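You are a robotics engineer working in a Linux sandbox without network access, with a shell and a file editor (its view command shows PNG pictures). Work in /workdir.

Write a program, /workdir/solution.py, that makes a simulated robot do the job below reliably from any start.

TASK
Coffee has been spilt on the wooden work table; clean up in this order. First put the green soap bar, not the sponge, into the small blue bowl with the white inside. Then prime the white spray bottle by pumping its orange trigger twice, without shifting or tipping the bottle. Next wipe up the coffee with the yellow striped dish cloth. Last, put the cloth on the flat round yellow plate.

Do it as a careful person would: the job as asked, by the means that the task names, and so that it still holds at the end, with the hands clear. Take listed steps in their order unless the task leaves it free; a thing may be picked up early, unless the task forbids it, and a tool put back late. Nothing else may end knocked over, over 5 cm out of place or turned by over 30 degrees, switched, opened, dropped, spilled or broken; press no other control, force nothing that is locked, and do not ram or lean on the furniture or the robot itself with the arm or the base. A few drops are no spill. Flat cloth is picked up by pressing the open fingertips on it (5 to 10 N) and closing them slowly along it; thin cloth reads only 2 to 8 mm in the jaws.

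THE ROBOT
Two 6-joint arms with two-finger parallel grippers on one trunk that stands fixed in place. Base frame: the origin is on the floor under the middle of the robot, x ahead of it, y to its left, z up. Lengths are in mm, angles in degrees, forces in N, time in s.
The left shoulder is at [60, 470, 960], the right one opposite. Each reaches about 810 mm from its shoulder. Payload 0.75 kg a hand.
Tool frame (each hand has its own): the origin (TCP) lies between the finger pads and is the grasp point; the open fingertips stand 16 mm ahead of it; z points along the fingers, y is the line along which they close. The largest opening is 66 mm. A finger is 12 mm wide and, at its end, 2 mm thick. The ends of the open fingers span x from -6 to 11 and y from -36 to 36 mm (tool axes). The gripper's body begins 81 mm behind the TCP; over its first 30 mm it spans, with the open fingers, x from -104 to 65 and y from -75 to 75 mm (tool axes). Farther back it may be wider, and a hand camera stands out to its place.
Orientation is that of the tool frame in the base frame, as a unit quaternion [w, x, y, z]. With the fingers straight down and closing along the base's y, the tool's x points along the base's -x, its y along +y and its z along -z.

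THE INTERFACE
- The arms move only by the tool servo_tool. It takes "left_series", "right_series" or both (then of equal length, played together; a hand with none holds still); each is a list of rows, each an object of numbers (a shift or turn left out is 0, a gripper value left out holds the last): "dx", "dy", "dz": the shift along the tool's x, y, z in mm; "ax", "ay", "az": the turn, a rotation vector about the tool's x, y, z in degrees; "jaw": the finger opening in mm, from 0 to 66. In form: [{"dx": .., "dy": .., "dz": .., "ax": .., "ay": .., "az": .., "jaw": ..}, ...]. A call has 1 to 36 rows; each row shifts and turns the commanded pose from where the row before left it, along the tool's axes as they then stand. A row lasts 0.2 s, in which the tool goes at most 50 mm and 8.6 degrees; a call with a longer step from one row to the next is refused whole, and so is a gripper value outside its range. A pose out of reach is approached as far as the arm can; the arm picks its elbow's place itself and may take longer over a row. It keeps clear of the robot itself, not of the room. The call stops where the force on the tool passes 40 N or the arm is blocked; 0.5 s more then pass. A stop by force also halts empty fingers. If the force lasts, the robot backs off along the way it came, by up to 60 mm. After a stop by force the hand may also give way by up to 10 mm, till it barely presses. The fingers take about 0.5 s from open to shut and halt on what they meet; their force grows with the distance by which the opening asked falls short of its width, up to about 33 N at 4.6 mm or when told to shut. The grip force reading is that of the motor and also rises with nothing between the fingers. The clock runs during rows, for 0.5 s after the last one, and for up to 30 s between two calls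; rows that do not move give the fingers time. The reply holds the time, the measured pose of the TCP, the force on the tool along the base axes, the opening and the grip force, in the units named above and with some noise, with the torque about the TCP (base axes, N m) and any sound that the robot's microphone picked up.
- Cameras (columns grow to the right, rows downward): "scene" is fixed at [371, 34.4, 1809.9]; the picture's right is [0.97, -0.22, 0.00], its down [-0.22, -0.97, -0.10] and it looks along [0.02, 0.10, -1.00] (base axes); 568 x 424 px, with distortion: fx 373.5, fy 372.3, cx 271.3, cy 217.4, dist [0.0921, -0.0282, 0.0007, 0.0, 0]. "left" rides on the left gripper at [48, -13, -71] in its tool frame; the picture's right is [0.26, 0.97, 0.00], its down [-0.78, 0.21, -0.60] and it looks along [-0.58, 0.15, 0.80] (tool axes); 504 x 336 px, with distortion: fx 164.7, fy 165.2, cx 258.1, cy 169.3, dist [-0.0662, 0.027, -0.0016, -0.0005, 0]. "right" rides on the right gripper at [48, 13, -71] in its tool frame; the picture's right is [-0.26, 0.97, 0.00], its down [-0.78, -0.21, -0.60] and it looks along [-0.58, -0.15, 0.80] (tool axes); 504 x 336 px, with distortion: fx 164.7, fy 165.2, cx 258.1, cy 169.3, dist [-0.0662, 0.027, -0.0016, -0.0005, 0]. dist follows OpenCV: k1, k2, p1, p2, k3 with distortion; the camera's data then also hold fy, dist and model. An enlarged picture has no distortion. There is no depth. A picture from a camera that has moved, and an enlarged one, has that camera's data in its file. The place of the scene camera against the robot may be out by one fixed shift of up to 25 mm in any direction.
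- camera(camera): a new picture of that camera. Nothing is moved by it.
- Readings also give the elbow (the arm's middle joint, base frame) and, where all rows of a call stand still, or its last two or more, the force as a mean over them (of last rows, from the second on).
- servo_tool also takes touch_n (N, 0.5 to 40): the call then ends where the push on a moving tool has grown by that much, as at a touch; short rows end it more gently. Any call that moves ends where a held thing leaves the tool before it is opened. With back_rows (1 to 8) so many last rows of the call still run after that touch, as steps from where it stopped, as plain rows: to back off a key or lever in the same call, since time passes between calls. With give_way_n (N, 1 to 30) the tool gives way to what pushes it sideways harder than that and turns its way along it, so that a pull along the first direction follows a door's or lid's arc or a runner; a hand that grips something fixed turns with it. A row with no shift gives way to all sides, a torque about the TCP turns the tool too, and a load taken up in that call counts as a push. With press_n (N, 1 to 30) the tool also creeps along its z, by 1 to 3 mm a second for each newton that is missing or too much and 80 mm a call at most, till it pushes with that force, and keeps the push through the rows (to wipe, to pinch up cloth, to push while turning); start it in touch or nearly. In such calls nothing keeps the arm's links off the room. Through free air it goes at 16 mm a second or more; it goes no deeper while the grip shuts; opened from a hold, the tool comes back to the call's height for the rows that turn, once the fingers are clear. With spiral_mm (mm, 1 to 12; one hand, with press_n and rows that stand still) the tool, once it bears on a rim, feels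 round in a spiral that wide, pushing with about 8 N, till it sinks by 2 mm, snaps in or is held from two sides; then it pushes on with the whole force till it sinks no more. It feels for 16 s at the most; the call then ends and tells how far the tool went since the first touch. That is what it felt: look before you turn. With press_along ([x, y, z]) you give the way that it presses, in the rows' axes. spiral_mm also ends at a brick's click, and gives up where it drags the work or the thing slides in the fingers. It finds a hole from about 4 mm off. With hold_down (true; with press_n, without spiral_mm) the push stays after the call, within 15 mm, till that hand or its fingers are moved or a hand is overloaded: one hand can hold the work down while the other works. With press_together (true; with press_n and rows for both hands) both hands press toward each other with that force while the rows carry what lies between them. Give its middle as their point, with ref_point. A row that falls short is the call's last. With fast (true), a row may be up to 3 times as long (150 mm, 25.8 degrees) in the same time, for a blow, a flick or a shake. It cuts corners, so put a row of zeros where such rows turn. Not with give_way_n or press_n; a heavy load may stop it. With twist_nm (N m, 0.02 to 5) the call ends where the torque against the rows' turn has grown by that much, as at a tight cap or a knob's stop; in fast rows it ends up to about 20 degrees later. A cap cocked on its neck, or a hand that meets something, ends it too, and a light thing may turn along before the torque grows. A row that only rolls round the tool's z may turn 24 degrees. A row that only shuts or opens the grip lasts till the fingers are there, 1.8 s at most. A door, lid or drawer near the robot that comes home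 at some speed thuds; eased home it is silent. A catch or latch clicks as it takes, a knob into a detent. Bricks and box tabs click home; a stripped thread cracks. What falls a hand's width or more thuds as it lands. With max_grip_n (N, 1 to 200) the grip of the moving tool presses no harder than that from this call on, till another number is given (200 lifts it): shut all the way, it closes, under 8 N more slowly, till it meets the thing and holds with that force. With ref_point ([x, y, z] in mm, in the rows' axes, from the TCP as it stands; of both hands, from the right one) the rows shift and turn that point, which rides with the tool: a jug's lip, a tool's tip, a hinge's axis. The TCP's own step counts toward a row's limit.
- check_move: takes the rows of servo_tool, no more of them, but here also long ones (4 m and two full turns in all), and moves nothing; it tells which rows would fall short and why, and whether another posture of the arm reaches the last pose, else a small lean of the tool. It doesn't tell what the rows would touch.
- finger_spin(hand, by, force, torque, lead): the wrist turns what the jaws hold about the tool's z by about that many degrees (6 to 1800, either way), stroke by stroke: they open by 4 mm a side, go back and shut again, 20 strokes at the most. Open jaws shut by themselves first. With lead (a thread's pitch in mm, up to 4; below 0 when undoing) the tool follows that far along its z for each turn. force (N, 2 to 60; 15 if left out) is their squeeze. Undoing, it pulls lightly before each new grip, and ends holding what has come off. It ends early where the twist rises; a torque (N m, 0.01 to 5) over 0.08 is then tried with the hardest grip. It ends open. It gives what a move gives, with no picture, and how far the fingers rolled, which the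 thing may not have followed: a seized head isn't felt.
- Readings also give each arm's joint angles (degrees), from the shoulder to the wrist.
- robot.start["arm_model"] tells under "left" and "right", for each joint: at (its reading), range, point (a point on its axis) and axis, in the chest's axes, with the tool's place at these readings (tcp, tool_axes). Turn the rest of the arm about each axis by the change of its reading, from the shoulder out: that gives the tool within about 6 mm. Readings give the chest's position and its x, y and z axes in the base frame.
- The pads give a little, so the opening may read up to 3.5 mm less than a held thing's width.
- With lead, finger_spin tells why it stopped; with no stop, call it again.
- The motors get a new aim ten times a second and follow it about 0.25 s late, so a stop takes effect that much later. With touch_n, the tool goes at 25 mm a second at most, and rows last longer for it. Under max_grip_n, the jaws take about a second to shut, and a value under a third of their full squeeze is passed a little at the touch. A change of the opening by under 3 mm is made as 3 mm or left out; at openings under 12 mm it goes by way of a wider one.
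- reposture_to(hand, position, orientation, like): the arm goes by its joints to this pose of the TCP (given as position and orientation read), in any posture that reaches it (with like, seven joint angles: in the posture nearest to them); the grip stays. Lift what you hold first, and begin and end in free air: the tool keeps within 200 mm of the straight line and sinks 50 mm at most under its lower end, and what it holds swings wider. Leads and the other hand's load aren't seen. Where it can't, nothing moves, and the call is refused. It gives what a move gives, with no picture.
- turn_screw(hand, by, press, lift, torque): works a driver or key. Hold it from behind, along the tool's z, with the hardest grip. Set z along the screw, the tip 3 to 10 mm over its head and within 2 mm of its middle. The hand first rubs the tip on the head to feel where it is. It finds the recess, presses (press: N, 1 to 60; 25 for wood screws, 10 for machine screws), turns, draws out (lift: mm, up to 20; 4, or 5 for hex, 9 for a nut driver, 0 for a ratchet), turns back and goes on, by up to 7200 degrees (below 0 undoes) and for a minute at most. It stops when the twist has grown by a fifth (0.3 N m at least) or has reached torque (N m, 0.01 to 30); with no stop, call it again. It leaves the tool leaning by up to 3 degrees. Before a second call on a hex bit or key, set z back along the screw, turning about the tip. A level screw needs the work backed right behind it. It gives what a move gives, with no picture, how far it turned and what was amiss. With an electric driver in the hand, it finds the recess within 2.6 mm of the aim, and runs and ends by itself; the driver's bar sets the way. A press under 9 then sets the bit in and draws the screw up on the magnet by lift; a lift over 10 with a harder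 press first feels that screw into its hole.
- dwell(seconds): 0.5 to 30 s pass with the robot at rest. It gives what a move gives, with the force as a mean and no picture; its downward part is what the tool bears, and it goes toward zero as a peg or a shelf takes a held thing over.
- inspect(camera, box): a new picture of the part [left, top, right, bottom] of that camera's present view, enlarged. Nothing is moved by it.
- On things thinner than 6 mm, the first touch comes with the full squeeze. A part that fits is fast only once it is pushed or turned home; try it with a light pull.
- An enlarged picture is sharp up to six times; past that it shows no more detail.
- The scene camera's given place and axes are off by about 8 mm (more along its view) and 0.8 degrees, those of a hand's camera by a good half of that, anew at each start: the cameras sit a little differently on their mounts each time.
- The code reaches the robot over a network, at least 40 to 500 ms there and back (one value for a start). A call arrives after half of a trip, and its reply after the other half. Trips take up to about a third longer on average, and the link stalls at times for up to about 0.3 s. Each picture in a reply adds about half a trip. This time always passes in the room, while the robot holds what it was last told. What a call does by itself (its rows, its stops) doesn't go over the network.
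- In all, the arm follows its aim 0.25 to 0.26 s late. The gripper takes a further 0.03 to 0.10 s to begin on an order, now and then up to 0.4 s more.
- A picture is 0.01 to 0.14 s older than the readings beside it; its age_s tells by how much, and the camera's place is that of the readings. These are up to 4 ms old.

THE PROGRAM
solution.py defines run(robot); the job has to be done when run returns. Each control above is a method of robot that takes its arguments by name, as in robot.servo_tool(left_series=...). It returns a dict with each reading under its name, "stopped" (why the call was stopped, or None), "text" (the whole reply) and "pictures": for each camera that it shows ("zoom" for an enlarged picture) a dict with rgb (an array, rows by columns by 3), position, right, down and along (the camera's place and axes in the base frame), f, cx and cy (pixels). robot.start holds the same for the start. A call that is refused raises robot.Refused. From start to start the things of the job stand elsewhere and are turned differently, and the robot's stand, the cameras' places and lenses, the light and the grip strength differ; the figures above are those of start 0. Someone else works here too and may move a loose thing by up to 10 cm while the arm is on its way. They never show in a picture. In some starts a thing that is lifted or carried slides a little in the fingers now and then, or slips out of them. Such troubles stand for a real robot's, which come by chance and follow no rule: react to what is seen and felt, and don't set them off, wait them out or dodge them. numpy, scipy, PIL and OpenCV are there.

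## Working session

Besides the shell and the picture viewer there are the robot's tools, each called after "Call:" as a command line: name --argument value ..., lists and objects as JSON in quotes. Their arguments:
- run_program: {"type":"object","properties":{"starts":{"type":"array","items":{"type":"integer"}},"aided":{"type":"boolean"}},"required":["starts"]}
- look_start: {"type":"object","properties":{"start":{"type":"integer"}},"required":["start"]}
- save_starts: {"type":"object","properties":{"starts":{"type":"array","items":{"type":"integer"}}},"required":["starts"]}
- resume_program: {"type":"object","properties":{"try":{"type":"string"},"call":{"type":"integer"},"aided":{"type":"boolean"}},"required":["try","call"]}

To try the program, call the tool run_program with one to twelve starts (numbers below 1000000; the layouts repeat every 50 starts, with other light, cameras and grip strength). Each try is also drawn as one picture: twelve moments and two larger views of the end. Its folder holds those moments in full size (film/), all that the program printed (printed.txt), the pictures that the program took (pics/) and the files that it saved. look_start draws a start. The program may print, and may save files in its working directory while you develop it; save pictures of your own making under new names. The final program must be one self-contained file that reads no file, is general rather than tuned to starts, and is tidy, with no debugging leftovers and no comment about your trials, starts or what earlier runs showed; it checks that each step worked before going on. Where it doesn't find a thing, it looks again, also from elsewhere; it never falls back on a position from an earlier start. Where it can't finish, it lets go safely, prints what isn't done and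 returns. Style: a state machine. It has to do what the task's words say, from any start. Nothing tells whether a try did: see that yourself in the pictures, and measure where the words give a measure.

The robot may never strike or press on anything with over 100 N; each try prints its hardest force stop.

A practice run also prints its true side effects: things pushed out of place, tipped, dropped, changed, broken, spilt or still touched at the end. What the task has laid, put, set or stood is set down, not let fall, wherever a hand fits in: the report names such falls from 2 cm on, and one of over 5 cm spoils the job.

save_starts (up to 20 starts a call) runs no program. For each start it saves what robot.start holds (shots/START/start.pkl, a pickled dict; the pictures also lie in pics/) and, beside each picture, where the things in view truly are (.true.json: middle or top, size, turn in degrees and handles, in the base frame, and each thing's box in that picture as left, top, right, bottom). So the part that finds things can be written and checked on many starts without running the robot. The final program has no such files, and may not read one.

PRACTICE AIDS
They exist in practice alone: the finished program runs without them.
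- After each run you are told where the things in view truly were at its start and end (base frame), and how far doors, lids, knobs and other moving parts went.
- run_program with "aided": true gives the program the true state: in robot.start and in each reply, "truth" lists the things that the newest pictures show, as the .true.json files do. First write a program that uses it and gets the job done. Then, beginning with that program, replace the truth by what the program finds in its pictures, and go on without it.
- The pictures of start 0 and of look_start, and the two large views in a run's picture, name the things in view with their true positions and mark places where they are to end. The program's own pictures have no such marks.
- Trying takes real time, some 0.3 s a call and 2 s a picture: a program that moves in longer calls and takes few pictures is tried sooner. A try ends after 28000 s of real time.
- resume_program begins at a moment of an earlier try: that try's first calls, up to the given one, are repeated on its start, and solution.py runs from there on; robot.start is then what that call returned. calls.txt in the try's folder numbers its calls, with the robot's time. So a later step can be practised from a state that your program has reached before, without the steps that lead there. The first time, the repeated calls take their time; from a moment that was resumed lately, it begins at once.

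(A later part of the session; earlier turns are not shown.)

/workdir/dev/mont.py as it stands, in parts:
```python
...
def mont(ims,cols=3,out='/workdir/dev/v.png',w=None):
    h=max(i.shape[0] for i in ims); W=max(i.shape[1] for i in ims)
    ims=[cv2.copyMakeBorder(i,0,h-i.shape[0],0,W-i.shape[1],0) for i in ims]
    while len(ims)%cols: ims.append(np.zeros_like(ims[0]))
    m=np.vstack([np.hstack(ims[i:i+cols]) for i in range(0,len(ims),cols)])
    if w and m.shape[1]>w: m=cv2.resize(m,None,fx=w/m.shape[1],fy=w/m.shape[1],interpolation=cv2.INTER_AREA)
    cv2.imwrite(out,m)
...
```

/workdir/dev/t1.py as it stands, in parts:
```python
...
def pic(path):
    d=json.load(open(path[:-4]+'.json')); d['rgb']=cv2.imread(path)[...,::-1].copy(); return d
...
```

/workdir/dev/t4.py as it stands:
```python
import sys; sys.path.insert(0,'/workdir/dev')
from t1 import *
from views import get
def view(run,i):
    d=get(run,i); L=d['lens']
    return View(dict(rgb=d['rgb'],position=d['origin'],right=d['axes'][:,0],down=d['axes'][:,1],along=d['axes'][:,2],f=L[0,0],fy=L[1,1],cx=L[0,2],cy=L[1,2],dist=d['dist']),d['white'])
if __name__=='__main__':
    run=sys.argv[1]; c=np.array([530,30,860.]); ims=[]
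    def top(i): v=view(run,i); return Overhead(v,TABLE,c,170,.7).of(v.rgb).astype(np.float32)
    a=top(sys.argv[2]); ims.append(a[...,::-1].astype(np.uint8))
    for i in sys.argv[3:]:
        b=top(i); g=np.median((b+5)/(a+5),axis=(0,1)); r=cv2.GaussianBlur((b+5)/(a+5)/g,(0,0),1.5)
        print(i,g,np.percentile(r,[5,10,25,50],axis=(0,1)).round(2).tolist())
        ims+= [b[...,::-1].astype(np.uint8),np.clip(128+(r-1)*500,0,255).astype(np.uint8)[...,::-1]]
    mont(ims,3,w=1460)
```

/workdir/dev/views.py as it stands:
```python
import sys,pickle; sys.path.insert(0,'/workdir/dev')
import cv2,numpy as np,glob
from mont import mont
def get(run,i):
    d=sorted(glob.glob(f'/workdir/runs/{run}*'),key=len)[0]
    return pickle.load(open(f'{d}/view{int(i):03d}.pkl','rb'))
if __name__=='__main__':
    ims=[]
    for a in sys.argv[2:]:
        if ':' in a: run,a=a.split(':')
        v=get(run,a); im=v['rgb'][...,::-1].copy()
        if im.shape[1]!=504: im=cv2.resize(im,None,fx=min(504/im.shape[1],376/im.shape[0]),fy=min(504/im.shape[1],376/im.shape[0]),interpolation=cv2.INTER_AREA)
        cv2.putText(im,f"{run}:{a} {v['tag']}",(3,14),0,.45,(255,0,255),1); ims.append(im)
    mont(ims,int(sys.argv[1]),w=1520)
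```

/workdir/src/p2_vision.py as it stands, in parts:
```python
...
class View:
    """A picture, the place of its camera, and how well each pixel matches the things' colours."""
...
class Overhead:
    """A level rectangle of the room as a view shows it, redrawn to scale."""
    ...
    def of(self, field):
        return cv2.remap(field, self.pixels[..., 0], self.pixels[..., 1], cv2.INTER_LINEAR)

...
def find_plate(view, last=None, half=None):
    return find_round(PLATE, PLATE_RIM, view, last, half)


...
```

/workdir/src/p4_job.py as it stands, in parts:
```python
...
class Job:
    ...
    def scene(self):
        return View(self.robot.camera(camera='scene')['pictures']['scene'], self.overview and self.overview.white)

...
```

Call:
run_program --starts '[305,318,333]'

```text
start 305: the program ran to its end; ended at 253 s after 135 calls; force stops 0; side effects: none; picture: runs/040_start305/film.png
truly, at the start (base frame, mm): olive oil soap bar middle [470.0, 270.0, 884.0], turned -90.0 degrees; grater bowl top [422.0, 89.0, 867.0], turned -9.0 degrees; spray bottle trigger middle [540.0, 31.0, 1085.0], turned to -0.0 degrees (shut 0.0, open 20.0); dish cloth middle [460.0, -217.0, 862.0], its own corners [[348.0, -167.0, 861.0], [349.0, -168.0, 863.0], [564.0, -163.0, 863.0], [566.0, -161.0, 861.0]], 54% lying open; side plate middle [470.0, 270.0, 869.0], turned -90.0 degrees; small blue bowl middle [422.0, 89.0, 891.0], turned -9.0 degrees; spray bottle middle [540.0, 67.0, 995.0], turned 90.0 degrees
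truly, at the end (base frame, mm): olive oil soap bar middle [423.0, 88.0, 913.0], turned -58.0 degrees; spray bottle trigger middle [541.0, 31.0, 1085.0], turned to -0.0 degrees (shut 0.0, open 20.0); dish cloth middle [444.0, 251.0, 881.0], its own corners [[410.0, 259.0, 872.0], [399.0, 240.0, 879.0], [391.0, 321.0, 883.0], [430.0, 298.0, 871.0]], 29% lying open; side plate middle [470.0, 270.0, 869.0], turned -90.0 degrees; small blue bowl middle [423.0, 88.0, 891.0], turned -9.0 degrees; almond middle [415.0, 483.0, 875.0], turned 95.0 degrees; almond middle [447.0, 466.0, 875.0], turned 64.0 degrees; spray bottle middle [541.0, 68.0, 995.0], turned 90.0 degrees; almond middle [422.0, 512.0, 875.0], turned -21.0 degrees; almond middle [480.0, 468.0, 875.0], turned 74.0 degrees; almond dish middle [460.0, 500.0, 877.0], turned 90.0 degrees; almond middle [459.0, 509.0, 875.0], turned -54.0 degrees
truly, parts that move: spray bottle trigger turns from 0 (shut) to 20 (open) degrees: -0 at the start, -0 to 20 on the way, -0 at the end; almond cracker lever turns from -75 (shut) to 3 (open) degrees: -75 at the start, -75 to -75 on the way, -75 at the end; work table right drawer slides from 0 (shut) to 340 (open) mm: 0 at the start, 0 to 0 on the way, 0 at the end; citrus press ram slides from 0 (shut) to 75 (open) mm: -0 at the start, -0 to -0 on the way, -0 at the end; citrus press lever turns from 0 (shut) to 100 (open) degrees: -0 at the start, -0 to -0 on the way, -0 at the end
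All done.

start 318: the program ran to its end; ended at 209 s after 132 calls; force stops 0; side effects: none; picture: runs/040_start318/film.png
truly, at the start (base frame, mm): olive oil soap bar middle [470.0, 370.0, 884.0], turned -90.0 degrees; grater bowl top [423.0, 189.0, 867.0], turned 6.0 degrees; spray bottle trigger middle [540.0, 131.0, 1085.0], turned to -0.0 degrees (shut 0.0, open 20.0); dish cloth middle [460.0, -117.0, 862.0], its own corners [[348.0, -67.0, 861.0], [349.0, -68.0, 863.0], [564.0, -63.0, 863.0], [566.0, -61.0, 861.0]], 54% lying open; side plate middle [470.0, 370.0, 869.0], turned -90.0 degrees; small blue bowl middle [423.0, 189.0, 891.0], turned 6.0 degrees; spray bottle middle [540.0, 167.0, 995.0], turned 90.0 degrees; almond middle [447.0, 566.0, 875.0], turned 64.0 degrees; almond middle [415.0, 583.0, 875.0], turned 95.0 degrees; almond middle [480.0, 568.0, 875.0], turned 74.0 degrees; almond cracker lever middle [740.0, 342.0, 1104.0], turned to -75.0 degrees (shut -75.0, open 3.0); work table right drawer middle [540.0, 145.0, 731.0], slid to 0.0 (shut 0.0, open 340.0); almond middle [422.0, 612.0, 875.0], turned -21.0 degrees; almond dish middle [460.0, 600.0, 877.0], turned 90.0 degrees; almond middle [459.0, 609.0, 875.0], turned -54.0 degrees; sponge middle [720.0, 190.0, 876.0]
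truly, at the end (base frame, mm): olive oil soap bar middle [424.0, 190.0, 913.0], turned -49.0 degrees; grater bowl top [423.0, 190.0, 867.0], turned 6.0 degrees; spray bottle trigger middle [541.0, 131.0, 1085.0], turned to -0.0 degrees (shut 0.0, open 20.0); dish cloth middle [457.0, 362.0, 880.0], its own corners [[433.0, 356.0, 869.0], [443.0, 326.0, 869.0], [420.0, 404.0, 874.0], [421.0, 400.0, 871.0]], 22% lying open; side plate middle [470.0, 370.0, 869.0], turned -90.0 degrees; small blue bowl middle [423.0, 190.0, 891.0], turned 6.0 degrees; tomato jar middle [436.0, -389.0, 902.0], turned -87.0 degrees; spray bottle middle [542.0, 168.0, 995.0], turned 88.0 degrees
truly, parts that move: spray bottle trigger turns from 0 (shut) to 20 (open) degrees: -0 at the start, -0 to 20 on the way, -0 at the end; almond cracker lever turns from -75 (shut) to 3 (open) degrees: -75 at the start, -75 to -75 on the way, -75 at the end; work table right drawer slides from 0 (shut) to 340 (open) mm: 0 at the start, 0 to 0 on the way, 0 at the end; citrus press ram slides from 0 (shut) to 75 (open) mm: -0 at the start, -0 to -0 on the way, -0 at the end; citrus press lever turns from 0 (shut) to 100 (open) degrees: -0 at the start, -0 to -0 on the way, -0 at the end; clock pendulum turns from -14 (shut) to 14 (open) degrees: 0 at the start, 0 to 0 on the way, 0 at the end
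All done.

start 333: the program ran to its end; ended at 255 s after 146 calls; force stops 0; side effects: none; picture: runs/040_start333/film.png
truly, at the start (base frame, mm): olive oil soap bar middle [570.0, 370.0, 884.0], turned -90.0 degrees; grater bowl top [487.0, 193.0, 867.0], turned -5.0 degrees; spray bottle trigger middle [640.0, 131.0, 1085.0], turned to -0.0 degrees (shut 0.0, open 20.0); dish cloth middle [560.0, -117.0, 862.0], its own corners [[448.0, -67.0, 861.0], [449.0, -68.0, 863.0], [664.0, -63.0, 863.0], [666.0, -61.0, 861.0]], 54% lying open; side plate middle [570.0, 370.0, 869.0], turned -90.0 degrees; small blue bowl middle [487.0, 193.0, 891.0], turned -5.0 degrees; almond middle [522.0, 612.0, 875.0], turned -21.0 degrees; almond middle [515.0, 583.0, 875.0], turned 95.0 degrees; green olive middle [523.0, 800.0, 876.0], turned 32.0 degrees; almond middle [540.0, 643.0, 875.0], turned -145.0 degrees; green olive middle [543.0, 773.0, 876.0], turned -25.0 degrees; almond middle [559.0, 609.0, 875.0], turned -54.0 degrees; almond middle [547.0, 566.0, 875.0], turned 64.0 degrees; green olive middle [551.0, 813.0, 876.0], turned 83.0 degrees; spray bottle middle [640.0, 167.0, 995.0], turned 90.0 degrees; almond dish middle [560.0, 600.0, 877.0], turned 90.0 degrees
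truly, at the end (base frame, mm): olive oil soap bar middle [488.0, 193.0, 910.0], turned -45.0 degrees; grater bowl top [488.0, 194.0, 867.0], turned -4.0 degrees; spray bottle trigger middle [639.0, 134.0, 1085.0], turned to -0.0 degrees (shut 0.0, open 20.0); dish cloth middle [572.0, 369.0, 881.0], its own corners [[564.0, 329.0, 869.0], [573.0, 300.0, 877.0], [536.0, 393.0, 871.0], [558.0, 398.0, 869.0]], 25% lying open; side plate middle [570.0, 370.0, 869.0], turned -90.0 degrees; small blue bowl middle [488.0, 194.0, 891.0], turned -4.0 degrees; tomato jar middle [536.0, -389.0, 902.0], turned -87.0 degrees
truly, parts that move: spray bottle trigger turns from 0 (shut) to 20 (open) degrees: -0 at the start, -0 to 20 on the way, -0 at the end; almond cracker lever turns from -75 (shut) to 3 (open) degrees: -75 at the start, -75 to -75 on the way, -75 at the end; work table right drawer slides from 0 (shut) to 340 (open) mm: 0 at the start, 0 to 0 on the way, 0 at the end; citrus press ram slides from 0 (shut) to 75 (open) mm: -0 at the start, -0 to -0 on the way, -0 at the end; clock pendulum turns from -14 (shut) to 14 (open) degrees: 0 at the start, 0 to 0 on the way, 0 at the end
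All done.
```

```bash
cd /workdir && wc -l solution.py && ls runs | tail -5 && cat dev/t23.py && python3 dev/t23.py 040; cat runs/040_start*/printed.txt; ls runs/040_start305 runs/040_start305/film
```

```text
1059 solution.py
039_start237
039_start51
040_start305
040_start318
040_start333
import sys,re,glob; sys.path.insert(0,'/workdir/dev')
from t4 import *
ims=[]
for d in sorted(sum([glob.glob(f'/workdir/runs/{p}*') for p in sys.argv[1:]],[])):
    run=d.split('/')[-1]; P=sorted(glob.glob(d+'/pics/*scene.png'))
    a,b=View(pic(P[1])),View(pic(P[-1])); s=find_spill(a)
    for v in (a,b):
        im=Overhead(v,860,s.place,100,1.).of(v.rgb)[...,::-1].copy(); cv2.putText(im,run,(3,14),0,.45,(255,0,255),1); ims.append(im)
mont(ims,8,w=1600)
All done.
All done.
All done.
runs/040_start305:
calls.txt
film
film.png
pics
printed.txt
solution.py

runs/040_start305/film:
00_0s.png
01_11s.png
02_35s.png
03_51s.png
04_66s.png
05_92s.png
06_112s.png
07_139s.png
08_167s.png
09_197s.png
10_235s.png
11_253s.png
```

View /workdir/runs/040_start305/film.png

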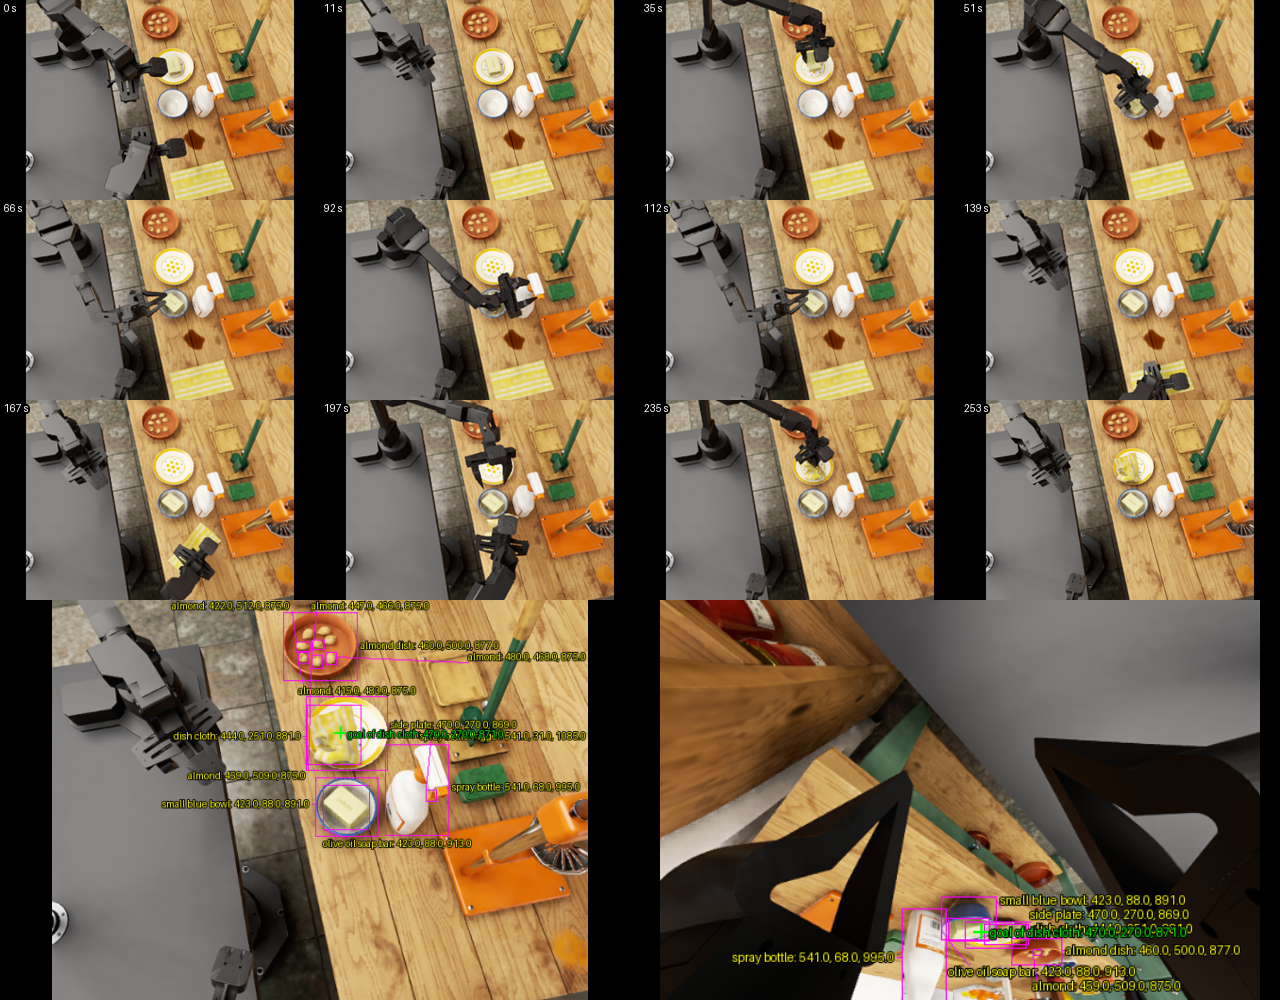

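View /workdir/dev/v.png

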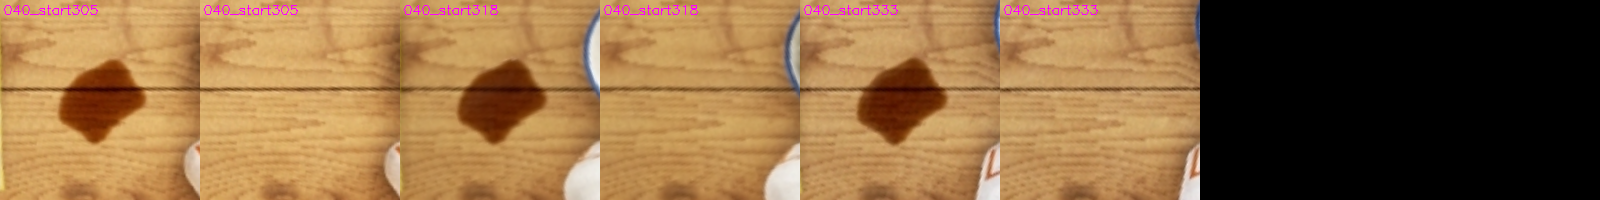

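```bash
cd /workdir && cut -c1-220 runs/040_start305/calls.txt | sed -n 40,80p; cmp solution.py runs/040_start305/solution.py && echo same
```

```text
40 73.4 s camera
41 76.2 s servo_tool
42 77.5 s servo_tool
43 77.9 s camera
44 80.5 s servo_tool
45 81.7 s servo_tool
46 82.0 s camera
47 84.5 s servo_tool
48 85.8 s servo_tool
49 87.0 s servo_tool
50 88.3 s servo_tool
51 89.6 s servo_tool
52 91.9 s servo_tool
53 94.3 s servo_tool
54 96.8 s servo_tool
55 99.3 s servo_tool
56 100.6 s servo_tool
57 101.8 s servo_tool
58 103.1 s servo_tool
59 104.4 s servo_tool
60 106.7 s servo_tool
61 108.5 s servo_tool
62 112.5 s servo_tool
63 116.3 s servo_tool
64 116.7 s camera
65 121.4 s servo_tool
66 121.8 s camera
67 124.8 s servo_tool
68 125.2 s camera
69 127.9 s servo_tool
70 128.3 s camera
71 130.6 s servo_tool
72 130.9 s camera
73 131.5 s camera
74 133.7 s servo_tool
75 135.0 s servo_tool
76 136.2 s servo_tool
77 137.5 s servo_tool
78 138.8 s servo_tool
79 140.0 s servo_tool
80 141.3 s servo_tool
same
```

Call:
run_program --starts '[40,41,42,43,44,45,46,47,48,49]'

```text
start 40: the program ran to its end; ended at 215 s after 132 calls; force stops 0; side effects: none; picture: runs/041_start40/film.png
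truly, at the start (base frame, mm): olive oil soap bar middle [520.0, 320.0, 884.0], turned -90.0 degrees; grater bowl top [472.0, 139.0, 867.0], turned 102.0 degrees; spray bottle trigger middle [590.0, 81.0, 1085.0], turned to -0.0 degrees (shut 0.0, open 20.0); dish cloth middle [510.0, -167.0, 862.0], its own corners [[398.0, -117.0, 861.0], [399.0, -118.0, 863.0], [614.0, -113.0, 863.0], [616.0, -111.0, 861.0]], 54% lying open; side plate middle [520.0, 320.0, 869.0], turned -90.0 degrees; green olive middle [473.0, 750.0, 876.0], turned 32.0 degrees; green olive middle [493.0, 723.0, 876.0], turned -25.0 degrees; green olive middle [501.0, 763.0, 876.0], turned 83.0 degrees; green olive middle [514.0, 739.0, 876.0], turned -47.0 degrees; olive dish middle [510.0, 750.0, 875.0], turned 90.0 degrees; green olive middle [517.0, 786.0, 876.0], turned -61.0 degrees; green olive middle [540.0, 743.0, 876.0], turned 70.0 degrees; green olive middle [542.0, 770.0, 876.0], turned 102.0 degrees; small blue bowl middle [472.0, 139.0, 891.0], turned 102.0 degrees; almond middle [472.0, 562.0, 875.0], turned -21.0 degrees; bean beaker middle [490.0, 970.0, 903.0], turned 90.0 degrees
truly, at the end (base frame, mm): olive oil soap bar middle [474.0, 134.0, 912.0], turned -55.0 degrees; spray bottle trigger middle [587.0, 77.0, 1085.0], turned to -0.0 degrees (shut 0.0, open 20.0); dish cloth middle [508.0, 316.0, 883.0], its own corners [[489.0, 259.0, 873.0], [493.0, 247.0, 878.0], [491.0, 364.0, 869.0], [488.0, 376.0, 871.0]], 22% lying open; side plate middle [520.0, 320.0, 869.0], turned -90.0 degrees; small blue bowl middle [474.0, 135.0, 891.0], turned 95.0 degrees; tomato jar middle [486.0, -439.0, 902.0], turned -87.0 degrees; spray bottle middle [588.0, 114.0, 995.0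], turned 89.0 degrees; almond middle [465.0, 533.0, 875.0], turned 95.0 degrees; almond middle [497.0, 516.0, 875.0], turned 64.0 degrees
truly, parts that move: spray bottle trigger turns from 0 (shut) to 20 (open) degrees: -0 at the start, -0 to 20 on the way, -0 at the end; almond cracker lever turns from -75 (shut) to 3 (open) degrees: -75 at the start, -75 to -75 on the way, -75 at the end; work table right drawer slides from 0 (shut) to 340 (open) mm: 0 at the start, 0 to 0 on the way, 0 at the end; citrus press ram slides from 0 (shut) to 75 (open) mm: -0 at the start, -0 to -0 on the way, -0 at the end; work table middle drawer slides from 0 (shut) to 340 (open) mm: 0 at the start, 0 to 0 on the way, 0 at the end
All done.

start 41: the program ran to its end; ended at 214 s after 135 calls; force stops 0; side effects: none; picture: runs/041_start41/film.png
truly, at the start (base frame, mm): olive oil soap bar middle [470.0, 270.0, 884.0], turned -90.0 degrees; grater bowl top [393.0, 78.0, 867.0], turned -31.0 degrees; spray bottle trigger middle [540.0, 31.0, 1085.0], turned to -0.0 degrees (shut 0.0, open 20.0); dish cloth middle [460.0, -217.0, 862.0], its own corners [[348.0, -167.0, 861.0], [349.0, -168.0, 863.0], [564.0, -163.0, 863.0], [566.0, -161.0, 861.0]], 54% lying open; side plate middle [470.0, 270.0, 869.0], turned -90.0 degrees; small blue bowl middle [393.0, 78.0, 891.0], turned -31.0 degrees; spray bottle middle [540.0, 67.0, 995.0], turned 90.0 degrees; almond middle [447.0, 466.0, 875.0], turned 64.0 degrees; almond middle [415.0, 483.0, 875.0], turned 95.0 degrees; almond middle [480.0, 468.0, 875.0], turned 74.0 degrees; almond middle [422.0, 512.0, 875.0], turned -21.0 degrees; almond dish middle [460.0, 500.0, 877.0], turned 90.0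 degrees; work table right drawer middle [540.0, 45.0, 731.0], slid to 0.0 (shut 0.0, open 340.0); almond cracker lever middle [740.0, 242.0, 1104.0], turned to -75.0 degrees (shut -75.0, open 3.0)
truly, at the end (base frame, mm): olive oil soap bar middle [394.0, 75.0, 911.0], turned -64.0 degrees; spray bottle trigger middle [541.0, 28.0, 1085.0], turned to -0.0 degrees (shut 0.0, open 20.0); dish cloth middle [451.0, 253.0, 884.0], its own corners [[436.0, 246.0, 869.0], [442.0, 217.0, 871.0], [366.0, 270.0, 889.0], [441.0, 299.0, 869.0]], 23% lying open; side plate middle [470.0, 270.0, 869.0], turned -90.0 degrees; small blue bowl middle [393.0, 76.0, 891.0], turned -29.0 degrees; almond middle [447.0, 466.0, 875.0], turned 64.0 degrees; almond middle [480.0, 468.0, 875.0], turned 74.0 degrees; almond dish middle [460.0, 500.0, 877.0], turned 90.0 degrees; almond middle [459.0, 509.0, 875.0], turned -54.0 degrees; spray bottle middle [542.0, 65.0, 995.0], turned 89.0 degrees
truly, parts that move: spray bottle trigger turns from 0 (shut) to 20 (open) degrees: -0 at the start, -0 to 20 on the way, -0 at the end; work table right drawer slides from 0 (shut) to 340 (open) mm: 0 at the start, 0 to 0 on the way, 0 at the end; almond cracker lever turns from -75 (shut) to 3 (open) degrees: -75 at the start, -75 to -75 on the way, -75 at the end; work table middle drawer slides from 0 (shut) to 340 (open) mm: 0 at the start, 0 to 0 on the way, 0 at the end; citrus press ram slides from 0 (shut) to 75 (open) mm: -0 at the start, -0 to -0 on the way, -0 at the end; citrus press lever turns from 0 (shut) to 100 (open) degrees: -0 at the start, -0 to -0 on the way, -0 at the end
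All done.

start 42: the program ran to its end; ended at 212 s after 136 calls; force stops 0; side effects: none; picture: runs/041_start42/film.png
truly, at the start (base frame, mm): olive oil soap bar middle [470.0, 320.0, 884.0], turned -90.0 degrees; grater bowl top [388.0, 134.0, 867.0], turned -5.0 degrees; spray bottle trigger middle [540.0, 81.0, 1085.0], turned to -0.0 degrees (shut 0.0, open 20.0); dish cloth middle [460.0, -167.0, 862.0], its own corners [[348.0, -117.0, 861.0], [349.0, -118.0, 863.0], [564.0, -113.0, 863.0], [566.0, -111.0, 861.0]], 54% lying open; side plate middle [470.0, 320.0, 869.0], turned -90.0 degrees; small blue bowl middle [388.0, 134.0, 891.0], turned -5.0 degrees; spray bottle middle [540.0, 117.0, 995.0], turned 90.0 degrees; almond middle [415.0, 533.0, 875.0], turned 95.0 degrees; work table right drawer middle [540.0, 95.0, 731.0], slid to 0.0 (shut 0.0, open 340.0)
truly, at the end (base frame, mm): olive oil soap bar middle [389.0, 133.0, 914.0], turned -61.0 degrees; grater bowl top [389.0, 133.0, 867.0], turned -5.0 degrees; spray bottle trigger middle [541.0, 80.0, 1085.0], turned to -0.0 degrees (shut 0.0, open 20.0); dish cloth middle [452.0, 309.0, 883.0], its own corners [[463.0, 315.0, 869.0], [453.0, 230.0, 885.0], [405.0, 368.0, 880.0], [416.0, 347.0, 872.0]], 23% lying open; side plate middle [470.0, 320.0, 869.0], turned -90.0 degrees; small blue bowl middle [389.0, 133.0, 891.0], turned -5.0 degrees; tomato jar middle [436.0, -439.0, 902.0], turned -87.0 degrees; spray bottle middle [541.0, 116.0, 995.0], turned 89.0 degrees; almond middle [415.0, 533.0, 875.0], turned 95.0 degrees; almond middle [447.0, 516.0, 875.0], turned 64.0 degrees; almond middle [422.0, 562.0, 875.0], turned -21.0 degrees; almond middle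 [480.0, 517.0, 875.0], turned 74.0 degrees; almond dish middle [460.0, 550.0, 877.0], turned 90.0 degrees; almond middle [459.0, 559.0, 875.0], turned -54.0 degrees
truly, parts that move: spray bottle trigger turns from 0 (shut) to 20 (open) degrees: -0 at the start, -0 to 20 on the way, -0 at the end; work table right drawer slides from 0 (shut) to 340 (open) mm: 0 at the start, 0 to 0 on the way, 0 at the end; almond cracker lever turns from -75 (shut) to 3 (open) degrees: -75 at the start, -75 to -75 on the way, -75 at the end; citrus press ram slides from 0 (shut) to 75 (open) mm: -0 at the start, -0 to -0 on the way, -0 at the end; citrus press lever turns from 0 (shut) to 100 (open) degrees: -0 at the start, -0 to -0 on the way, -0 at the end
All done.

start 43: the program ran to its end; ended at 265 s after 143 calls; force stops 0; side effects: none; picture: runs/041_start43/film.png
truly, at the start (base frame, mm): olive oil soap bar middle [520.0, 320.0, 884.0], turned -90.0 degrees; grater bowl top [475.0, 103.0, 867.0], turned 0.0 degrees; spray bottle trigger middle [590.0, 81.0, 1085.0], turned to -0.0 degrees (shut 0.0, open 20.0); dish cloth middle [510.0, -167.0, 862.0], its own corners [[398.0, -117.0, 861.0], [399.0, -118.0, 863.0], [614.0, -113.0, 863.0], [616.0, -111.0, 861.0]], 54% lying open; side plate middle [520.0, 320.0, 869.0], turned -90.0 degrees; small blue bowl middle [475.0, 103.0, 891.0], turned 0.0 degrees; spray bottle middle [590.0, 117.0, 995.0], turned 90.0 degrees
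truly, at the end (base frame, mm): olive oil soap bar middle [476.0, 102.0, 915.0], turned -56.0 degrees; spray bottle trigger middle [588.0, 79.0, 1085.0], turned to -0.0 degrees (shut 0.0, open 20.0); dish cloth middle [522.0, 330.0, 884.0], its own corners [[504.0, 293.0, 869.0], [513.0, 298.0, 871.0], [491.0, 355.0, 871.0], [482.0, 365.0, 871.0]], 20% lying open; side plate middle [520.0, 320.0, 869.0], turned -90.0 degrees; small blue bowl middle [476.0, 102.0, 891.0], turned 0.0 degrees; tomato jar middle [486.0, -439.0, 902.0], turned -87.0 degrees; almond middle [465.0, 533.0, 875.0], turned 95.0 degrees; spray bottle middle [590.0, 115.0, 995.0], turned 87.0 degrees
truly, parts that move: spray bottle trigger turns from 0 (shut) to 20 (open) degrees: -0 at the start, -0 to 20 on the way, -0 at the end; almond cracker lever turns from -75 (shut) to 3 (open) degrees: -75 at the start, -75 to -75 on the way, -75 at the end; work table right drawer slides from 0 (shut) to 340 (open) mm: 0 at the start, 0 to 0 on the way, 0 at the end; citrus press ram slides from 0 (shut) to 75 (open) mm: -0 at the start, -0 to -0 on the way, -0 at the end; citrus press lever turns from 0 (shut) to 100 (open) degrees: -0 at the start, -0 to -0 on the way, -0 at the end
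All done.

start 44: the program ran to its end; ended at 230 s after 134 calls; force stops 0; side effects: none; picture: runs/041_start44/film.png
truly, at the start (base frame, mm): olive oil soap bar middle [470.0, 270.0, 884.0], turned -90.0 degrees; grater bowl top [402.0, 74.0, 867.0], turned 68.0 degrees; spray bottle trigger middle [540.0, 31.0, 1085.0], turned to -0.0 degrees (shut 0.0, open 20.0); dish cloth middle [460.0, -217.0, 862.0], its own corners [[348.0, -167.0, 861.0], [349.0, -168.0, 863.0], [564.0, -163.0, 863.0], [566.0, -161.0, 861.0]], 54% lying open; side plate middle [470.0, 270.0, 869.0], turned -90.0 degrees; small blue bowl middle [402.0, 74.0, 891.0], turned 68.0 degrees; spray bottle middle [540.0, 67.0, 995.0], turned 90.0 degrees; almond middle [415.0, 483.0, 875.0], turned 95.0 degrees; almond middle [422.0, 512.0, 875.0], turned -21.0 degrees; almond dish middle [460.0, 500.0, 877.0], turned 90.0 degrees; almond middle [440.0, 543.0, 875.0], turned -145.0 degrees; work table right drawer middle [540.0, 45.0, 731.0], slid to 0.0 (shut 0.0, open 340.0); almond cracker lever middle [740.0, 242.0, 1104.0], turned to -75.0 degrees (shut -75.0, open 3.0)
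truly, at the end (base frame, mm): olive oil soap bar middle [401.0, 74.0, 914.0], turned -65.0 degrees; spray bottle trigger middle [537.0, 30.0, 1085.0], turned to -0.0 degrees (shut 0.0, open 20.0); dish cloth middle [445.0, 271.0, 886.0], its own corners [[399.0, 226.0, 882.0], [410.0, 225.0, 880.0], [396.0, 315.0, 880.0], [466.0, 318.0, 869.0]], 22% lying open; side plate middle [470.0, 270.0, 869.0], turned -90.0 degrees; small blue bowl middle [402.0, 74.0, 891.0], turned 69.0 degrees; spray bottle middle [539.0, 67.0, 995.0], turned 86.0 degrees; almond dish middle [460.0, 500.0, 877.0], turned 90.0 degrees; almond middle [459.0, 509.0, 875.0], turned -54.0 degrees; almond middle [492.0, 516.0, 875.0], turned 12.0 degrees
truly, parts that move: spray bottle trigger turns from 0 (shut) to 20 (open) degrees: -0 at the start, -0 to 20 on the way, -0 at the end; work table right drawer slides from 0 (shut) to 340 (open) mm: 0 at the start, 0 to 0 on the way, 0 at the end; almond cracker lever turns from -75 (shut) to 3 (open) degrees: -75 at the start, -75 to -75 on the way, -75 at the end; work table middle drawer slides from 0 (shut) to 340 (open) mm: 0 at the start, 0 to 0 on the way, 0 at the end; citrus press ram slides from 0 (shut) to 75 (open) mm: -0 at the start, -0 to -0 on the way, -0 at the end; citrus press lever turns from 0 (shut) to 100 (open) degrees: -0 at the start, -0 to -0 on the way, -0 at the end
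All done.

start 45: the program ran to its end; ended at 204 s after 130 calls; force stops 0; side effects: none; picture: runs/041_start45/film.png
truly, at the start (base frame, mm): olive oil soap bar middle [520.0, 320.0, 884.0], turned -90.0 degrees; grater bowl top [448.0, 127.0, 867.0], turned 7.0 degrees; spray bottle trigger middle [590.0, 81.0, 1085.0], turned to -0.0 degrees (shut 0.0, open 20.0); dish cloth middle [510.0, -167.0, 862.0], its own corners [[398.0, -117.0, 861.0], [399.0, -118.0, 863.0], [614.0, -113.0, 863.0], [616.0, -111.0, 861.0]], 54% lying open; side plate middle [520.0, 320.0, 869.0], turned -90.0 degrees; small blue bowl middle [448.0, 127.0, 891.0], turned 7.0 degrees; spray bottle middle [590.0, 117.0, 995.0], turned 90.0 degrees; almond middle [465.0, 533.0, 875.0], turned 95.0 degrees; almond middle [497.0, 516.0, 875.0], turned 64.0 degrees
truly, at the end (base frame, mm): olive oil soap bar middle [449.0, 125.0, 913.0], turned -54.0 degrees; grater bowl top [449.0, 124.0, 867.0], turned 10.0 degrees; spray bottle trigger middle [590.0, 80.0, 1085.0], turned to -0.0 degrees (shut 0.0, open 20.0); dish cloth middle [527.0, 310.0, 884.0], its own corners [[515.0, 263.0, 871.0], [524.0, 258.0, 873.0], [484.0, 317.0, 869.0], [502.0, 345.0, 869.0]], 22% lying open; side plate middle [520.0, 320.0, 869.0], turned -90.0 degrees; small blue bowl middle [449.0, 124.0, 891.0], turned 10.0 degrees; tomato jar middle [486.0, -439.0, 902.0], turned -87.0 degrees; spray bottle middle [591.0, 116.0, 995.0], turned 89.0 degrees
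truly, parts that move: spray bottle trigger turns from 0 (shut) to 20 (open) degrees: -0 at the start, -0 to 20 on the way, -0 at the end; almond cracker lever turns from -75 (shut) to 3 (open) degrees: -75 at the start, -75 to -75 on the way, -75 at the end; work table right drawer slides from 0 (shut) to 340 (open) mm: 0 at the start, 0 to 0 on the way, 0 at the end; citrus press ram slides from 0 (shut) to 75 (open) mm: -0 at the start, -0 to -0 on the way, -0 at the end
All done.

start 46: the program ran to its end; ended at 228 s after 136 calls; force stops 0; side effects: none; picture: runs/041_start46/film.png
truly, at the start (base frame, mm): olive oil soap bar middle [470.0, 270.0, 884.0], turned -90.0 degrees; grater bowl top [427.0, 93.0, 867.0], turned -173.0 degrees; spray bottle trigger middle [540.0, 31.0, 1085.0], turned to -0.0 degrees (shut 0.0, open 20.0); dish cloth middle [460.0, -217.0, 862.0], its own corners [[348.0, -167.0, 861.0], [349.0, -168.0, 863.0], [564.0, -163.0, 863.0], [566.0, -161.0, 861.0]], 54% lying open; side plate middle [470.0, 270.0, 869.0], turned -90.0 degrees; small blue bowl middle [427.0, 93.0, 891.0], turned -173.0 degrees; spray bottle middle [540.0, 67.0, 995.0], turned 90.0 degrees; almond middle [447.0, 466.0, 875.0], turned 64.0 degrees; almond middle [415.0, 483.0, 875.0], turned 95.0 degrees; almond middle [480.0, 467.0, 875.0], turned 74.0 degrees; almond middle [422.0, 512.0, 875.0], turned -21.0 degrees; almond dish middle [460.0, 500.0, 877.0], turned 90.0 degrees; almond middle [459.0, 509.0, 875.0], turned -54.0 degrees; almond middle [492.0, 516.0, 875.0], turned 12.0 degrees; work table right drawer middle [540.0, 45.0, 731.0], slid to 0.0 (shut 0.0, open 340.0); almond cracker lever middle [740.0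, 242.0, 1104.0], turned to -75.0 degrees (shut -75.0, open 3.0)
truly, at the end (base frame, mm): olive oil soap bar middle [428.0, 89.0, 908.0], turned -58.0 degrees; spray bottle trigger middle [539.0, 33.0, 1085.0], turned to -0.0 degrees (shut 0.0, open 20.0); dish cloth middle [477.0, 265.0, 882.0], its own corners [[464.0, 224.0, 869.0], [478.0, 231.0, 871.0], [387.0, 271.0, 878.0], [479.0, 300.0, 869.0]], 26% lying open; side plate middle [470.0, 270.0, 869.0], turned -90.0 degrees; small blue bowl middle [428.0, 89.0, 891.0], turned -167.0 degrees; almond middle [415.0, 483.0, 875.0], turned 95.0 degrees; almond middle [447.0, 466.0, 875.0], turned 64.0 degrees; spray bottle middle [540.0, 69.0, 995.0], turned 90.0 degrees; almond middle [422.0, 512.0, 875.0], turned -21.0 degrees; almond middle [480.0, 467.0, 875.0], turned 74.0 degrees; almond dish middle [460.0, 500.0, 877.0], turned 90.0 degrees; almond middle [459.0, 509.0, 875.0], turned -54.0 degrees
truly, parts that move: spray bottle trigger turns from 0 (shut) to 20 (open) degrees: -0 at the start, -0 to 20 on the way, -0 at the end; work table right drawer slides from 0 (shut) to 340 (open) mm: 0 at the start, 0 to 0 on the way, 0 at the end; almond cracker lever turns from -75 (shut) to 3 (open) degrees: -75 at the start, -75 to -75 on the way, -75 at the end; citrus press ram slides from 0 (shut) to 75 (open) mm: -0 at the start, -0 to -0 on the way, -0 at the end; citrus press lever turns from 0 (shut) to 100 (open) degrees: -0 at the start, -0 to -0 on the way, -0 at the end; clock pendulum turns from -14 (shut) to 14 (open) degrees: 0 at the start, 0 to 0 on the way, 0 at the end
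All done.

start 47: the program ran to its end; ended at 223 s after 131 calls; force stops 0; side effects: none; picture: runs/041_start47/film.png
truly, at the start (base frame, mm): olive oil soap bar middle [570.0, 320.0, 884.0], turned -90.0 degrees; grater bowl top [491.0, 149.0, 867.0], turned 0.0 degrees; spray bottle trigger middle [640.0, 81.0, 1085.0], turned to -0.0 degrees (shut 0.0, open 20.0); dish cloth middle [560.0, -167.0, 862.0], its own corners [[448.0, -117.0, 861.0], [449.0, -118.0, 863.0], [664.0, -113.0, 863.0], [666.0, -111.0, 861.0]], 54% lying open; side plate middle [570.0, 320.0, 869.0], turned -90.0 degrees; small blue bowl middle [491.0, 149.0, 891.0], turned 0.0 degrees; green olive middle [523.0, 750.0, 876.0], turned 32.0 degrees; almond middle [522.0, 562.0, 875.0], turned -21.0 degrees; green olive middle [543.0, 723.0, 876.0], turned -25.0 degrees; almond middle [515.0, 533.0, 875.0], turned 95.0 degrees; almond middle [540.0, 593.0, 875.0], turned -145.0 degrees; green olive middle [551.0, 763.0, 876.0], turned 83.0 degrees; green olive middle [564.0, 739.0, 876.0], turned -47.0 degrees; olive dish middle [560.0, 750.0, 875.0], turned 90.0 degrees; almond middle [559.0, 559.0, 875.0], turned -54.0 degrees; almond middle [547.0, 516.0, 875.0], turned 64.0 degrees
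truly, at the end (base frame, mm): olive oil soap bar middle [489.0, 147.0, 911.0], turned -43.0 degrees; grater bowl top [489.0, 149.0, 867.0], turned -1.0 degrees; spray bottle trigger middle [637.0, 82.0, 1085.0], turned to -0.0 degrees (shut 0.0, open 20.0); dish cloth middle [554.0, 316.0, 884.0], its own corners [[521.0, 290.0, 871.0], [539.0, 261.0, 874.0], [550.0, 346.0, 869.0], [547.0, 360.0, 869.0]], 20% lying open; side plate middle [570.0, 320.0, 869.0], turned -90.0 degrees; small blue bowl middle [489.0, 149.0, 891.0], turned -1.0 degrees
truly, parts that move: spray bottle trigger turns from 0 (shut) to 20 (open) degrees: -0 at the start, -0 to 20 on the way, -0 at the end; almond cracker lever turns from -75 (shut) to 3 (open) degrees: -75 at the start, -75 to -75 on the way, -75 at the end; work table right drawer slides from 0 (shut) to 340 (open) mm: 0 at the start, 0 to 0 on the way, 0 at the end; citrus press ram slides from 0 (shut) to 75 (open) mm: -0 at the start, -0 to -0 on the way, -0 at the end; citrus press lever turns from 0 (shut) to 100 (open) degrees: -0 at the start, -0 to -0 on the way, -0 at the end
All done.

start 48: the program ran to its end; ended at 247 s after 131 calls; force stops 0; side effects: none; picture: runs/041_start48/film.png
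truly, at the start (base frame, mm): olive oil soap bar middle [470.0, 320.0, 884.0], turned -90.0 degrees; grater bowl top [389.0, 133.0, 867.0], turned 170.0 degrees; spray bottle trigger middle [540.0, 81.0, 1085.0], turned to -0.0 degrees (shut 0.0, open 20.0); dish cloth middle [460.0, -167.0, 862.0], its own corners [[348.0, -117.0, 861.0], [349.0, -118.0, 863.0], [564.0, -113.0, 863.0], [566.0, -111.0, 861.0]], 54% lying open; side plate middle [470.0, 320.0, 869.0], turned -90.0 degrees; small blue bowl middle [389.0, 133.0, 891.0], turned 170.0 degrees; spray bottle middle [540.0, 117.0, 995.0], turned 90.0 degrees; almond middle [447.0, 516.0, 875.0], turned 64.0 degrees; almond middle [415.0, 533.0, 875.0], turned 95.0 degrees; work table right drawer middle [540.0, 95.0, 731.0], slid to 0.0 (shut 0.0, open 340.0); almond middle [422.0, 562.0, 875.0], turned -21.0 degrees; almond cracker lever middle [740.0, 292.0, 1104.0], turned to -75.0 degrees (shut -75.0, open 3.0); almond dish middle [460.0, 550.0, 877.0], turned 90.0 degrees
truly, at the end (base frame, mm): olive oil soap bar middle [391.0, 130.0, 914.0], turned -60.0 degrees; spray bottle trigger middle [537.0, 82.0, 1085.0], turned to -0.0 degrees (shut 0.0, open 20.0); dish cloth middle [469.0, 317.0, 884.0], its own corners [[455.0, 308.0, 869.0], [436.0, 262.0, 872.0], [402.0, 311.0, 874.0], [440.0, 370.0, 869.0]], 21% lying open; side plate middle [470.0, 320.0, 869.0], turned -90.0 degrees; small blue bowl middle [391.0, 130.0, 891.0], turned 170.0 degrees; tomato jar middle [436.0, -439.0, 902.0], turned -87.0 degrees; spray bottle middle [539.0, 119.0, 995.0], turned 87.0 degrees
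truly, parts that move: spray bottle trigger turns from 0 (shut) to 20 (open) degrees: -0 at the start, -0 to 20 on the way, -0 at the end; work table right drawer slides from 0 (shut) to 340 (open) mm: 0 at the start, 0 to 0 on the way, 0 at the end; almond cracker lever turns from -75 (shut) to 3 (open) degrees: -75 at the start, -75 to -75 on the way, -75 at the end; citrus press ram slides from 0 (shut) to 75 (open) mm: -0 at the start, -0 to -0 on the way, -0 at the end; citrus press lever turns from 0 (shut) to 100 (open) degrees: -0 at the start, -0 to -0 on the way, -0 at the end
All done.

start 49: the program ran to its end; ended at 233 s after 124 calls; force stops 0; side effects: none; picture: runs/041_start49/film.png
truly, at the start (base frame, mm): olive oil soap bar middle [570.0, 320.0, 884.0], turned -90.0 degrees; grater bowl top [479.0, 151.0, 867.0], turned 93.0 degrees; spray bottle trigger middle [640.0, 81.0, 1085.0], turned to -0.0 degrees (shut 0.0, open 20.0); dish cloth middle [560.0, -167.0, 862.0], its own corners [[448.0, -117.0, 861.0], [449.0, -118.0, 863.0], [664.0, -113.0, 863.0], [666.0, -112.0, 861.0]], 54% lying open; side plate middle [570.0, 320.0, 869.0], turned -90.0 degrees; small blue bowl middle [479.0, 151.0, 891.0], turned 93.0 degrees; spray bottle middle [640.0, 117.0, 995.0], turned 90.0 degrees
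truly, at the end (base frame, mm): olive oil soap bar middle [479.0, 151.0, 907.0], turned -51.0 degrees; grater bowl top [479.0, 151.0, 867.0], turned 93.0 degrees; spray bottle trigger middle [638.0, 80.0, 1085.0], turned to -0.0 degrees (shut 0.0, open 20.0); dish cloth middle [574.0, 319.0, 883.0], its own corners [[562.0, 314.0, 869.0], [615.0, 237.0, 884.0], [510.0, 334.0, 872.0], [529.0, 370.0, 873.0]], 23% lying open; side plate middle [570.0, 320.0, 869.0], turned -90.0 degrees; small blue bowl middle [479.0, 151.0, 891.0], turned 93.0 degrees; tomato jar middle [536.0, -439.0, 902.0], turned -87.0 degrees
truly, parts that move: spray bottle trigger turns from 0 (shut) to 20 (open) degrees: -0 at the start, -0 to 20 on the way, -0 at the end; work table right drawer slides from 0 (shut) to 340 (open) mm: 0 at the start, 0 to 0 on the way, 0 at the end; almond cracker lever turns from -75 (shut) to 3 (open) degrees: -75 at the start, -75 to -75 on the way, -75 at the end; citrus press ram slides from 0 (shut) to 75 (open) mm: -0 at the start, -0 to -0 on the way, -0 at the end; citrus press lever turns from 0 (shut) to 100 (open) degrees: -0 at the start, -0 to -0 on the way, -0 at the end
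All done.
```

```bash
cd /workdir && python3 dev/t23.py 041 && cp dev/v.png dev/final_coffee.png && cat > dev/t50.py <<'E'
import sys,glob; sys.path.insert(0,'/workdir/dev')
from t4 import *
ims=[]
for d in sorted(glob.glob('/workdir/runs/041*')):
    run=d.split('/')[-1]; P=sorted(glob.glob(d+'/pics/*scene.png'))
    v=View(pic(P[-1])); p=find_plate(View(pic(P[1])))
    im=Overhead(v,875,p.place+[10,-120,0],[170,250],.7).of(v.rgb)[...,::-1].copy(); cv2.putText(im,run,(3,22),0,.8,(255,0,255),2); ims.append(im)
mont(ims,3,w=1600)
E
python3 dev/t50.py && cp dev/v.png dev/final_end.png; for d in runs/041*; do echo $d $(cat $d/printed.txt); done
python3 - <<'E'
import numpy as np
# true start/end places from the run report: bottle start, trigger start, trigger end, bowl start, bowl end, soap end, plate, cloth end
R={40:((590,81),(587,77),(472,139),(474,135),(474,134),(520,320),(508,316)),
41:((540,31),(541,28),(393,78),(393,76),(394,75),(470,270),(451,253)),
42:((540,81),(541,80),(388,134),(389,133),(389,133),(470,320),(452,309)),
43:((590,81),(588,79),(475,103),(476,102),(476,102),(520,320),(522,330)),
44:((540,31),(537,30),(402,74),(402,74),(401,74),(470,270),(445,271)),
45:((590,81),(590,80),(448,127),(449,124),(449,125),(520,320),(527,310)),
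46:((540,31),(539,33),(427,93),(428,89),(428,89),(470,270),(477,265)),
47:((640,81),(637,82),(491,149),(489,149),(489,147),(570,320),(554,316)),
48:((540,81),(537,82),(389,133),(391,130),(391,130),(470,320),(469,317)),
49:((640,81),(638,80),(479,151),(479,151),(479,151),(570,320),(574,319))}
d=lambda a,b:round(float(np.hypot(a[0]-b[0],a[1]-b[1])),1)
for s,r in R.items(): print(s,'bottle trigger',d(r[0],r[1]),'bowl',d(r[2],r[3]),'soap-bowl',d(r[3],r[4]),'cloth-plate',d(r[5],r[6]))
E
```

```text
runs/041_start40 All done.
runs/041_start41 All done.
runs/041_start42 All done.
runs/041_start43 All done.
runs/041_start44 All done.
runs/041_start45 All done.
runs/041_start46 All done.
runs/041_start47 All done.
runs/041_start48 All done.
runs/041_start49 All done.
40 bottle trigger 5.0 bowl 4.5 soap-bowl 1.0 cloth-plate 12.6
41 bottle trigger 3.2 bowl 2.0 soap-bowl 1.4 cloth-plate 25.5
42 bottle trigger 1.4 bowl 1.4 soap-bowl 0.0 cloth-plate 21.1
43 bottle trigger 2.8 bowl 1.4 soap-bowl 0.0 cloth-plate 10.2
44 bottle trigger 3.2 bowl 0.0 soap-bowl 1.0 cloth-plate 25.0
45 bottle trigger 1.0 bowl 3.2 soap-bowl 1.0 cloth-plate 12.2
46 bottle trigger 2.2 bowl 4.1 soap-bowl 0.0 cloth-plate 8.6
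47 bottle trigger 3.2 bowl 2.0 soap-bowl 2.0 cloth-plate 16.5
48 bottle trigger 3.2 bowl 3.6 soap-bowl 0.0 cloth-plate 3.2
49 bottle trigger 2.2 bowl 0.0 soap-bowl 0.0 cloth-plate 4.1
```

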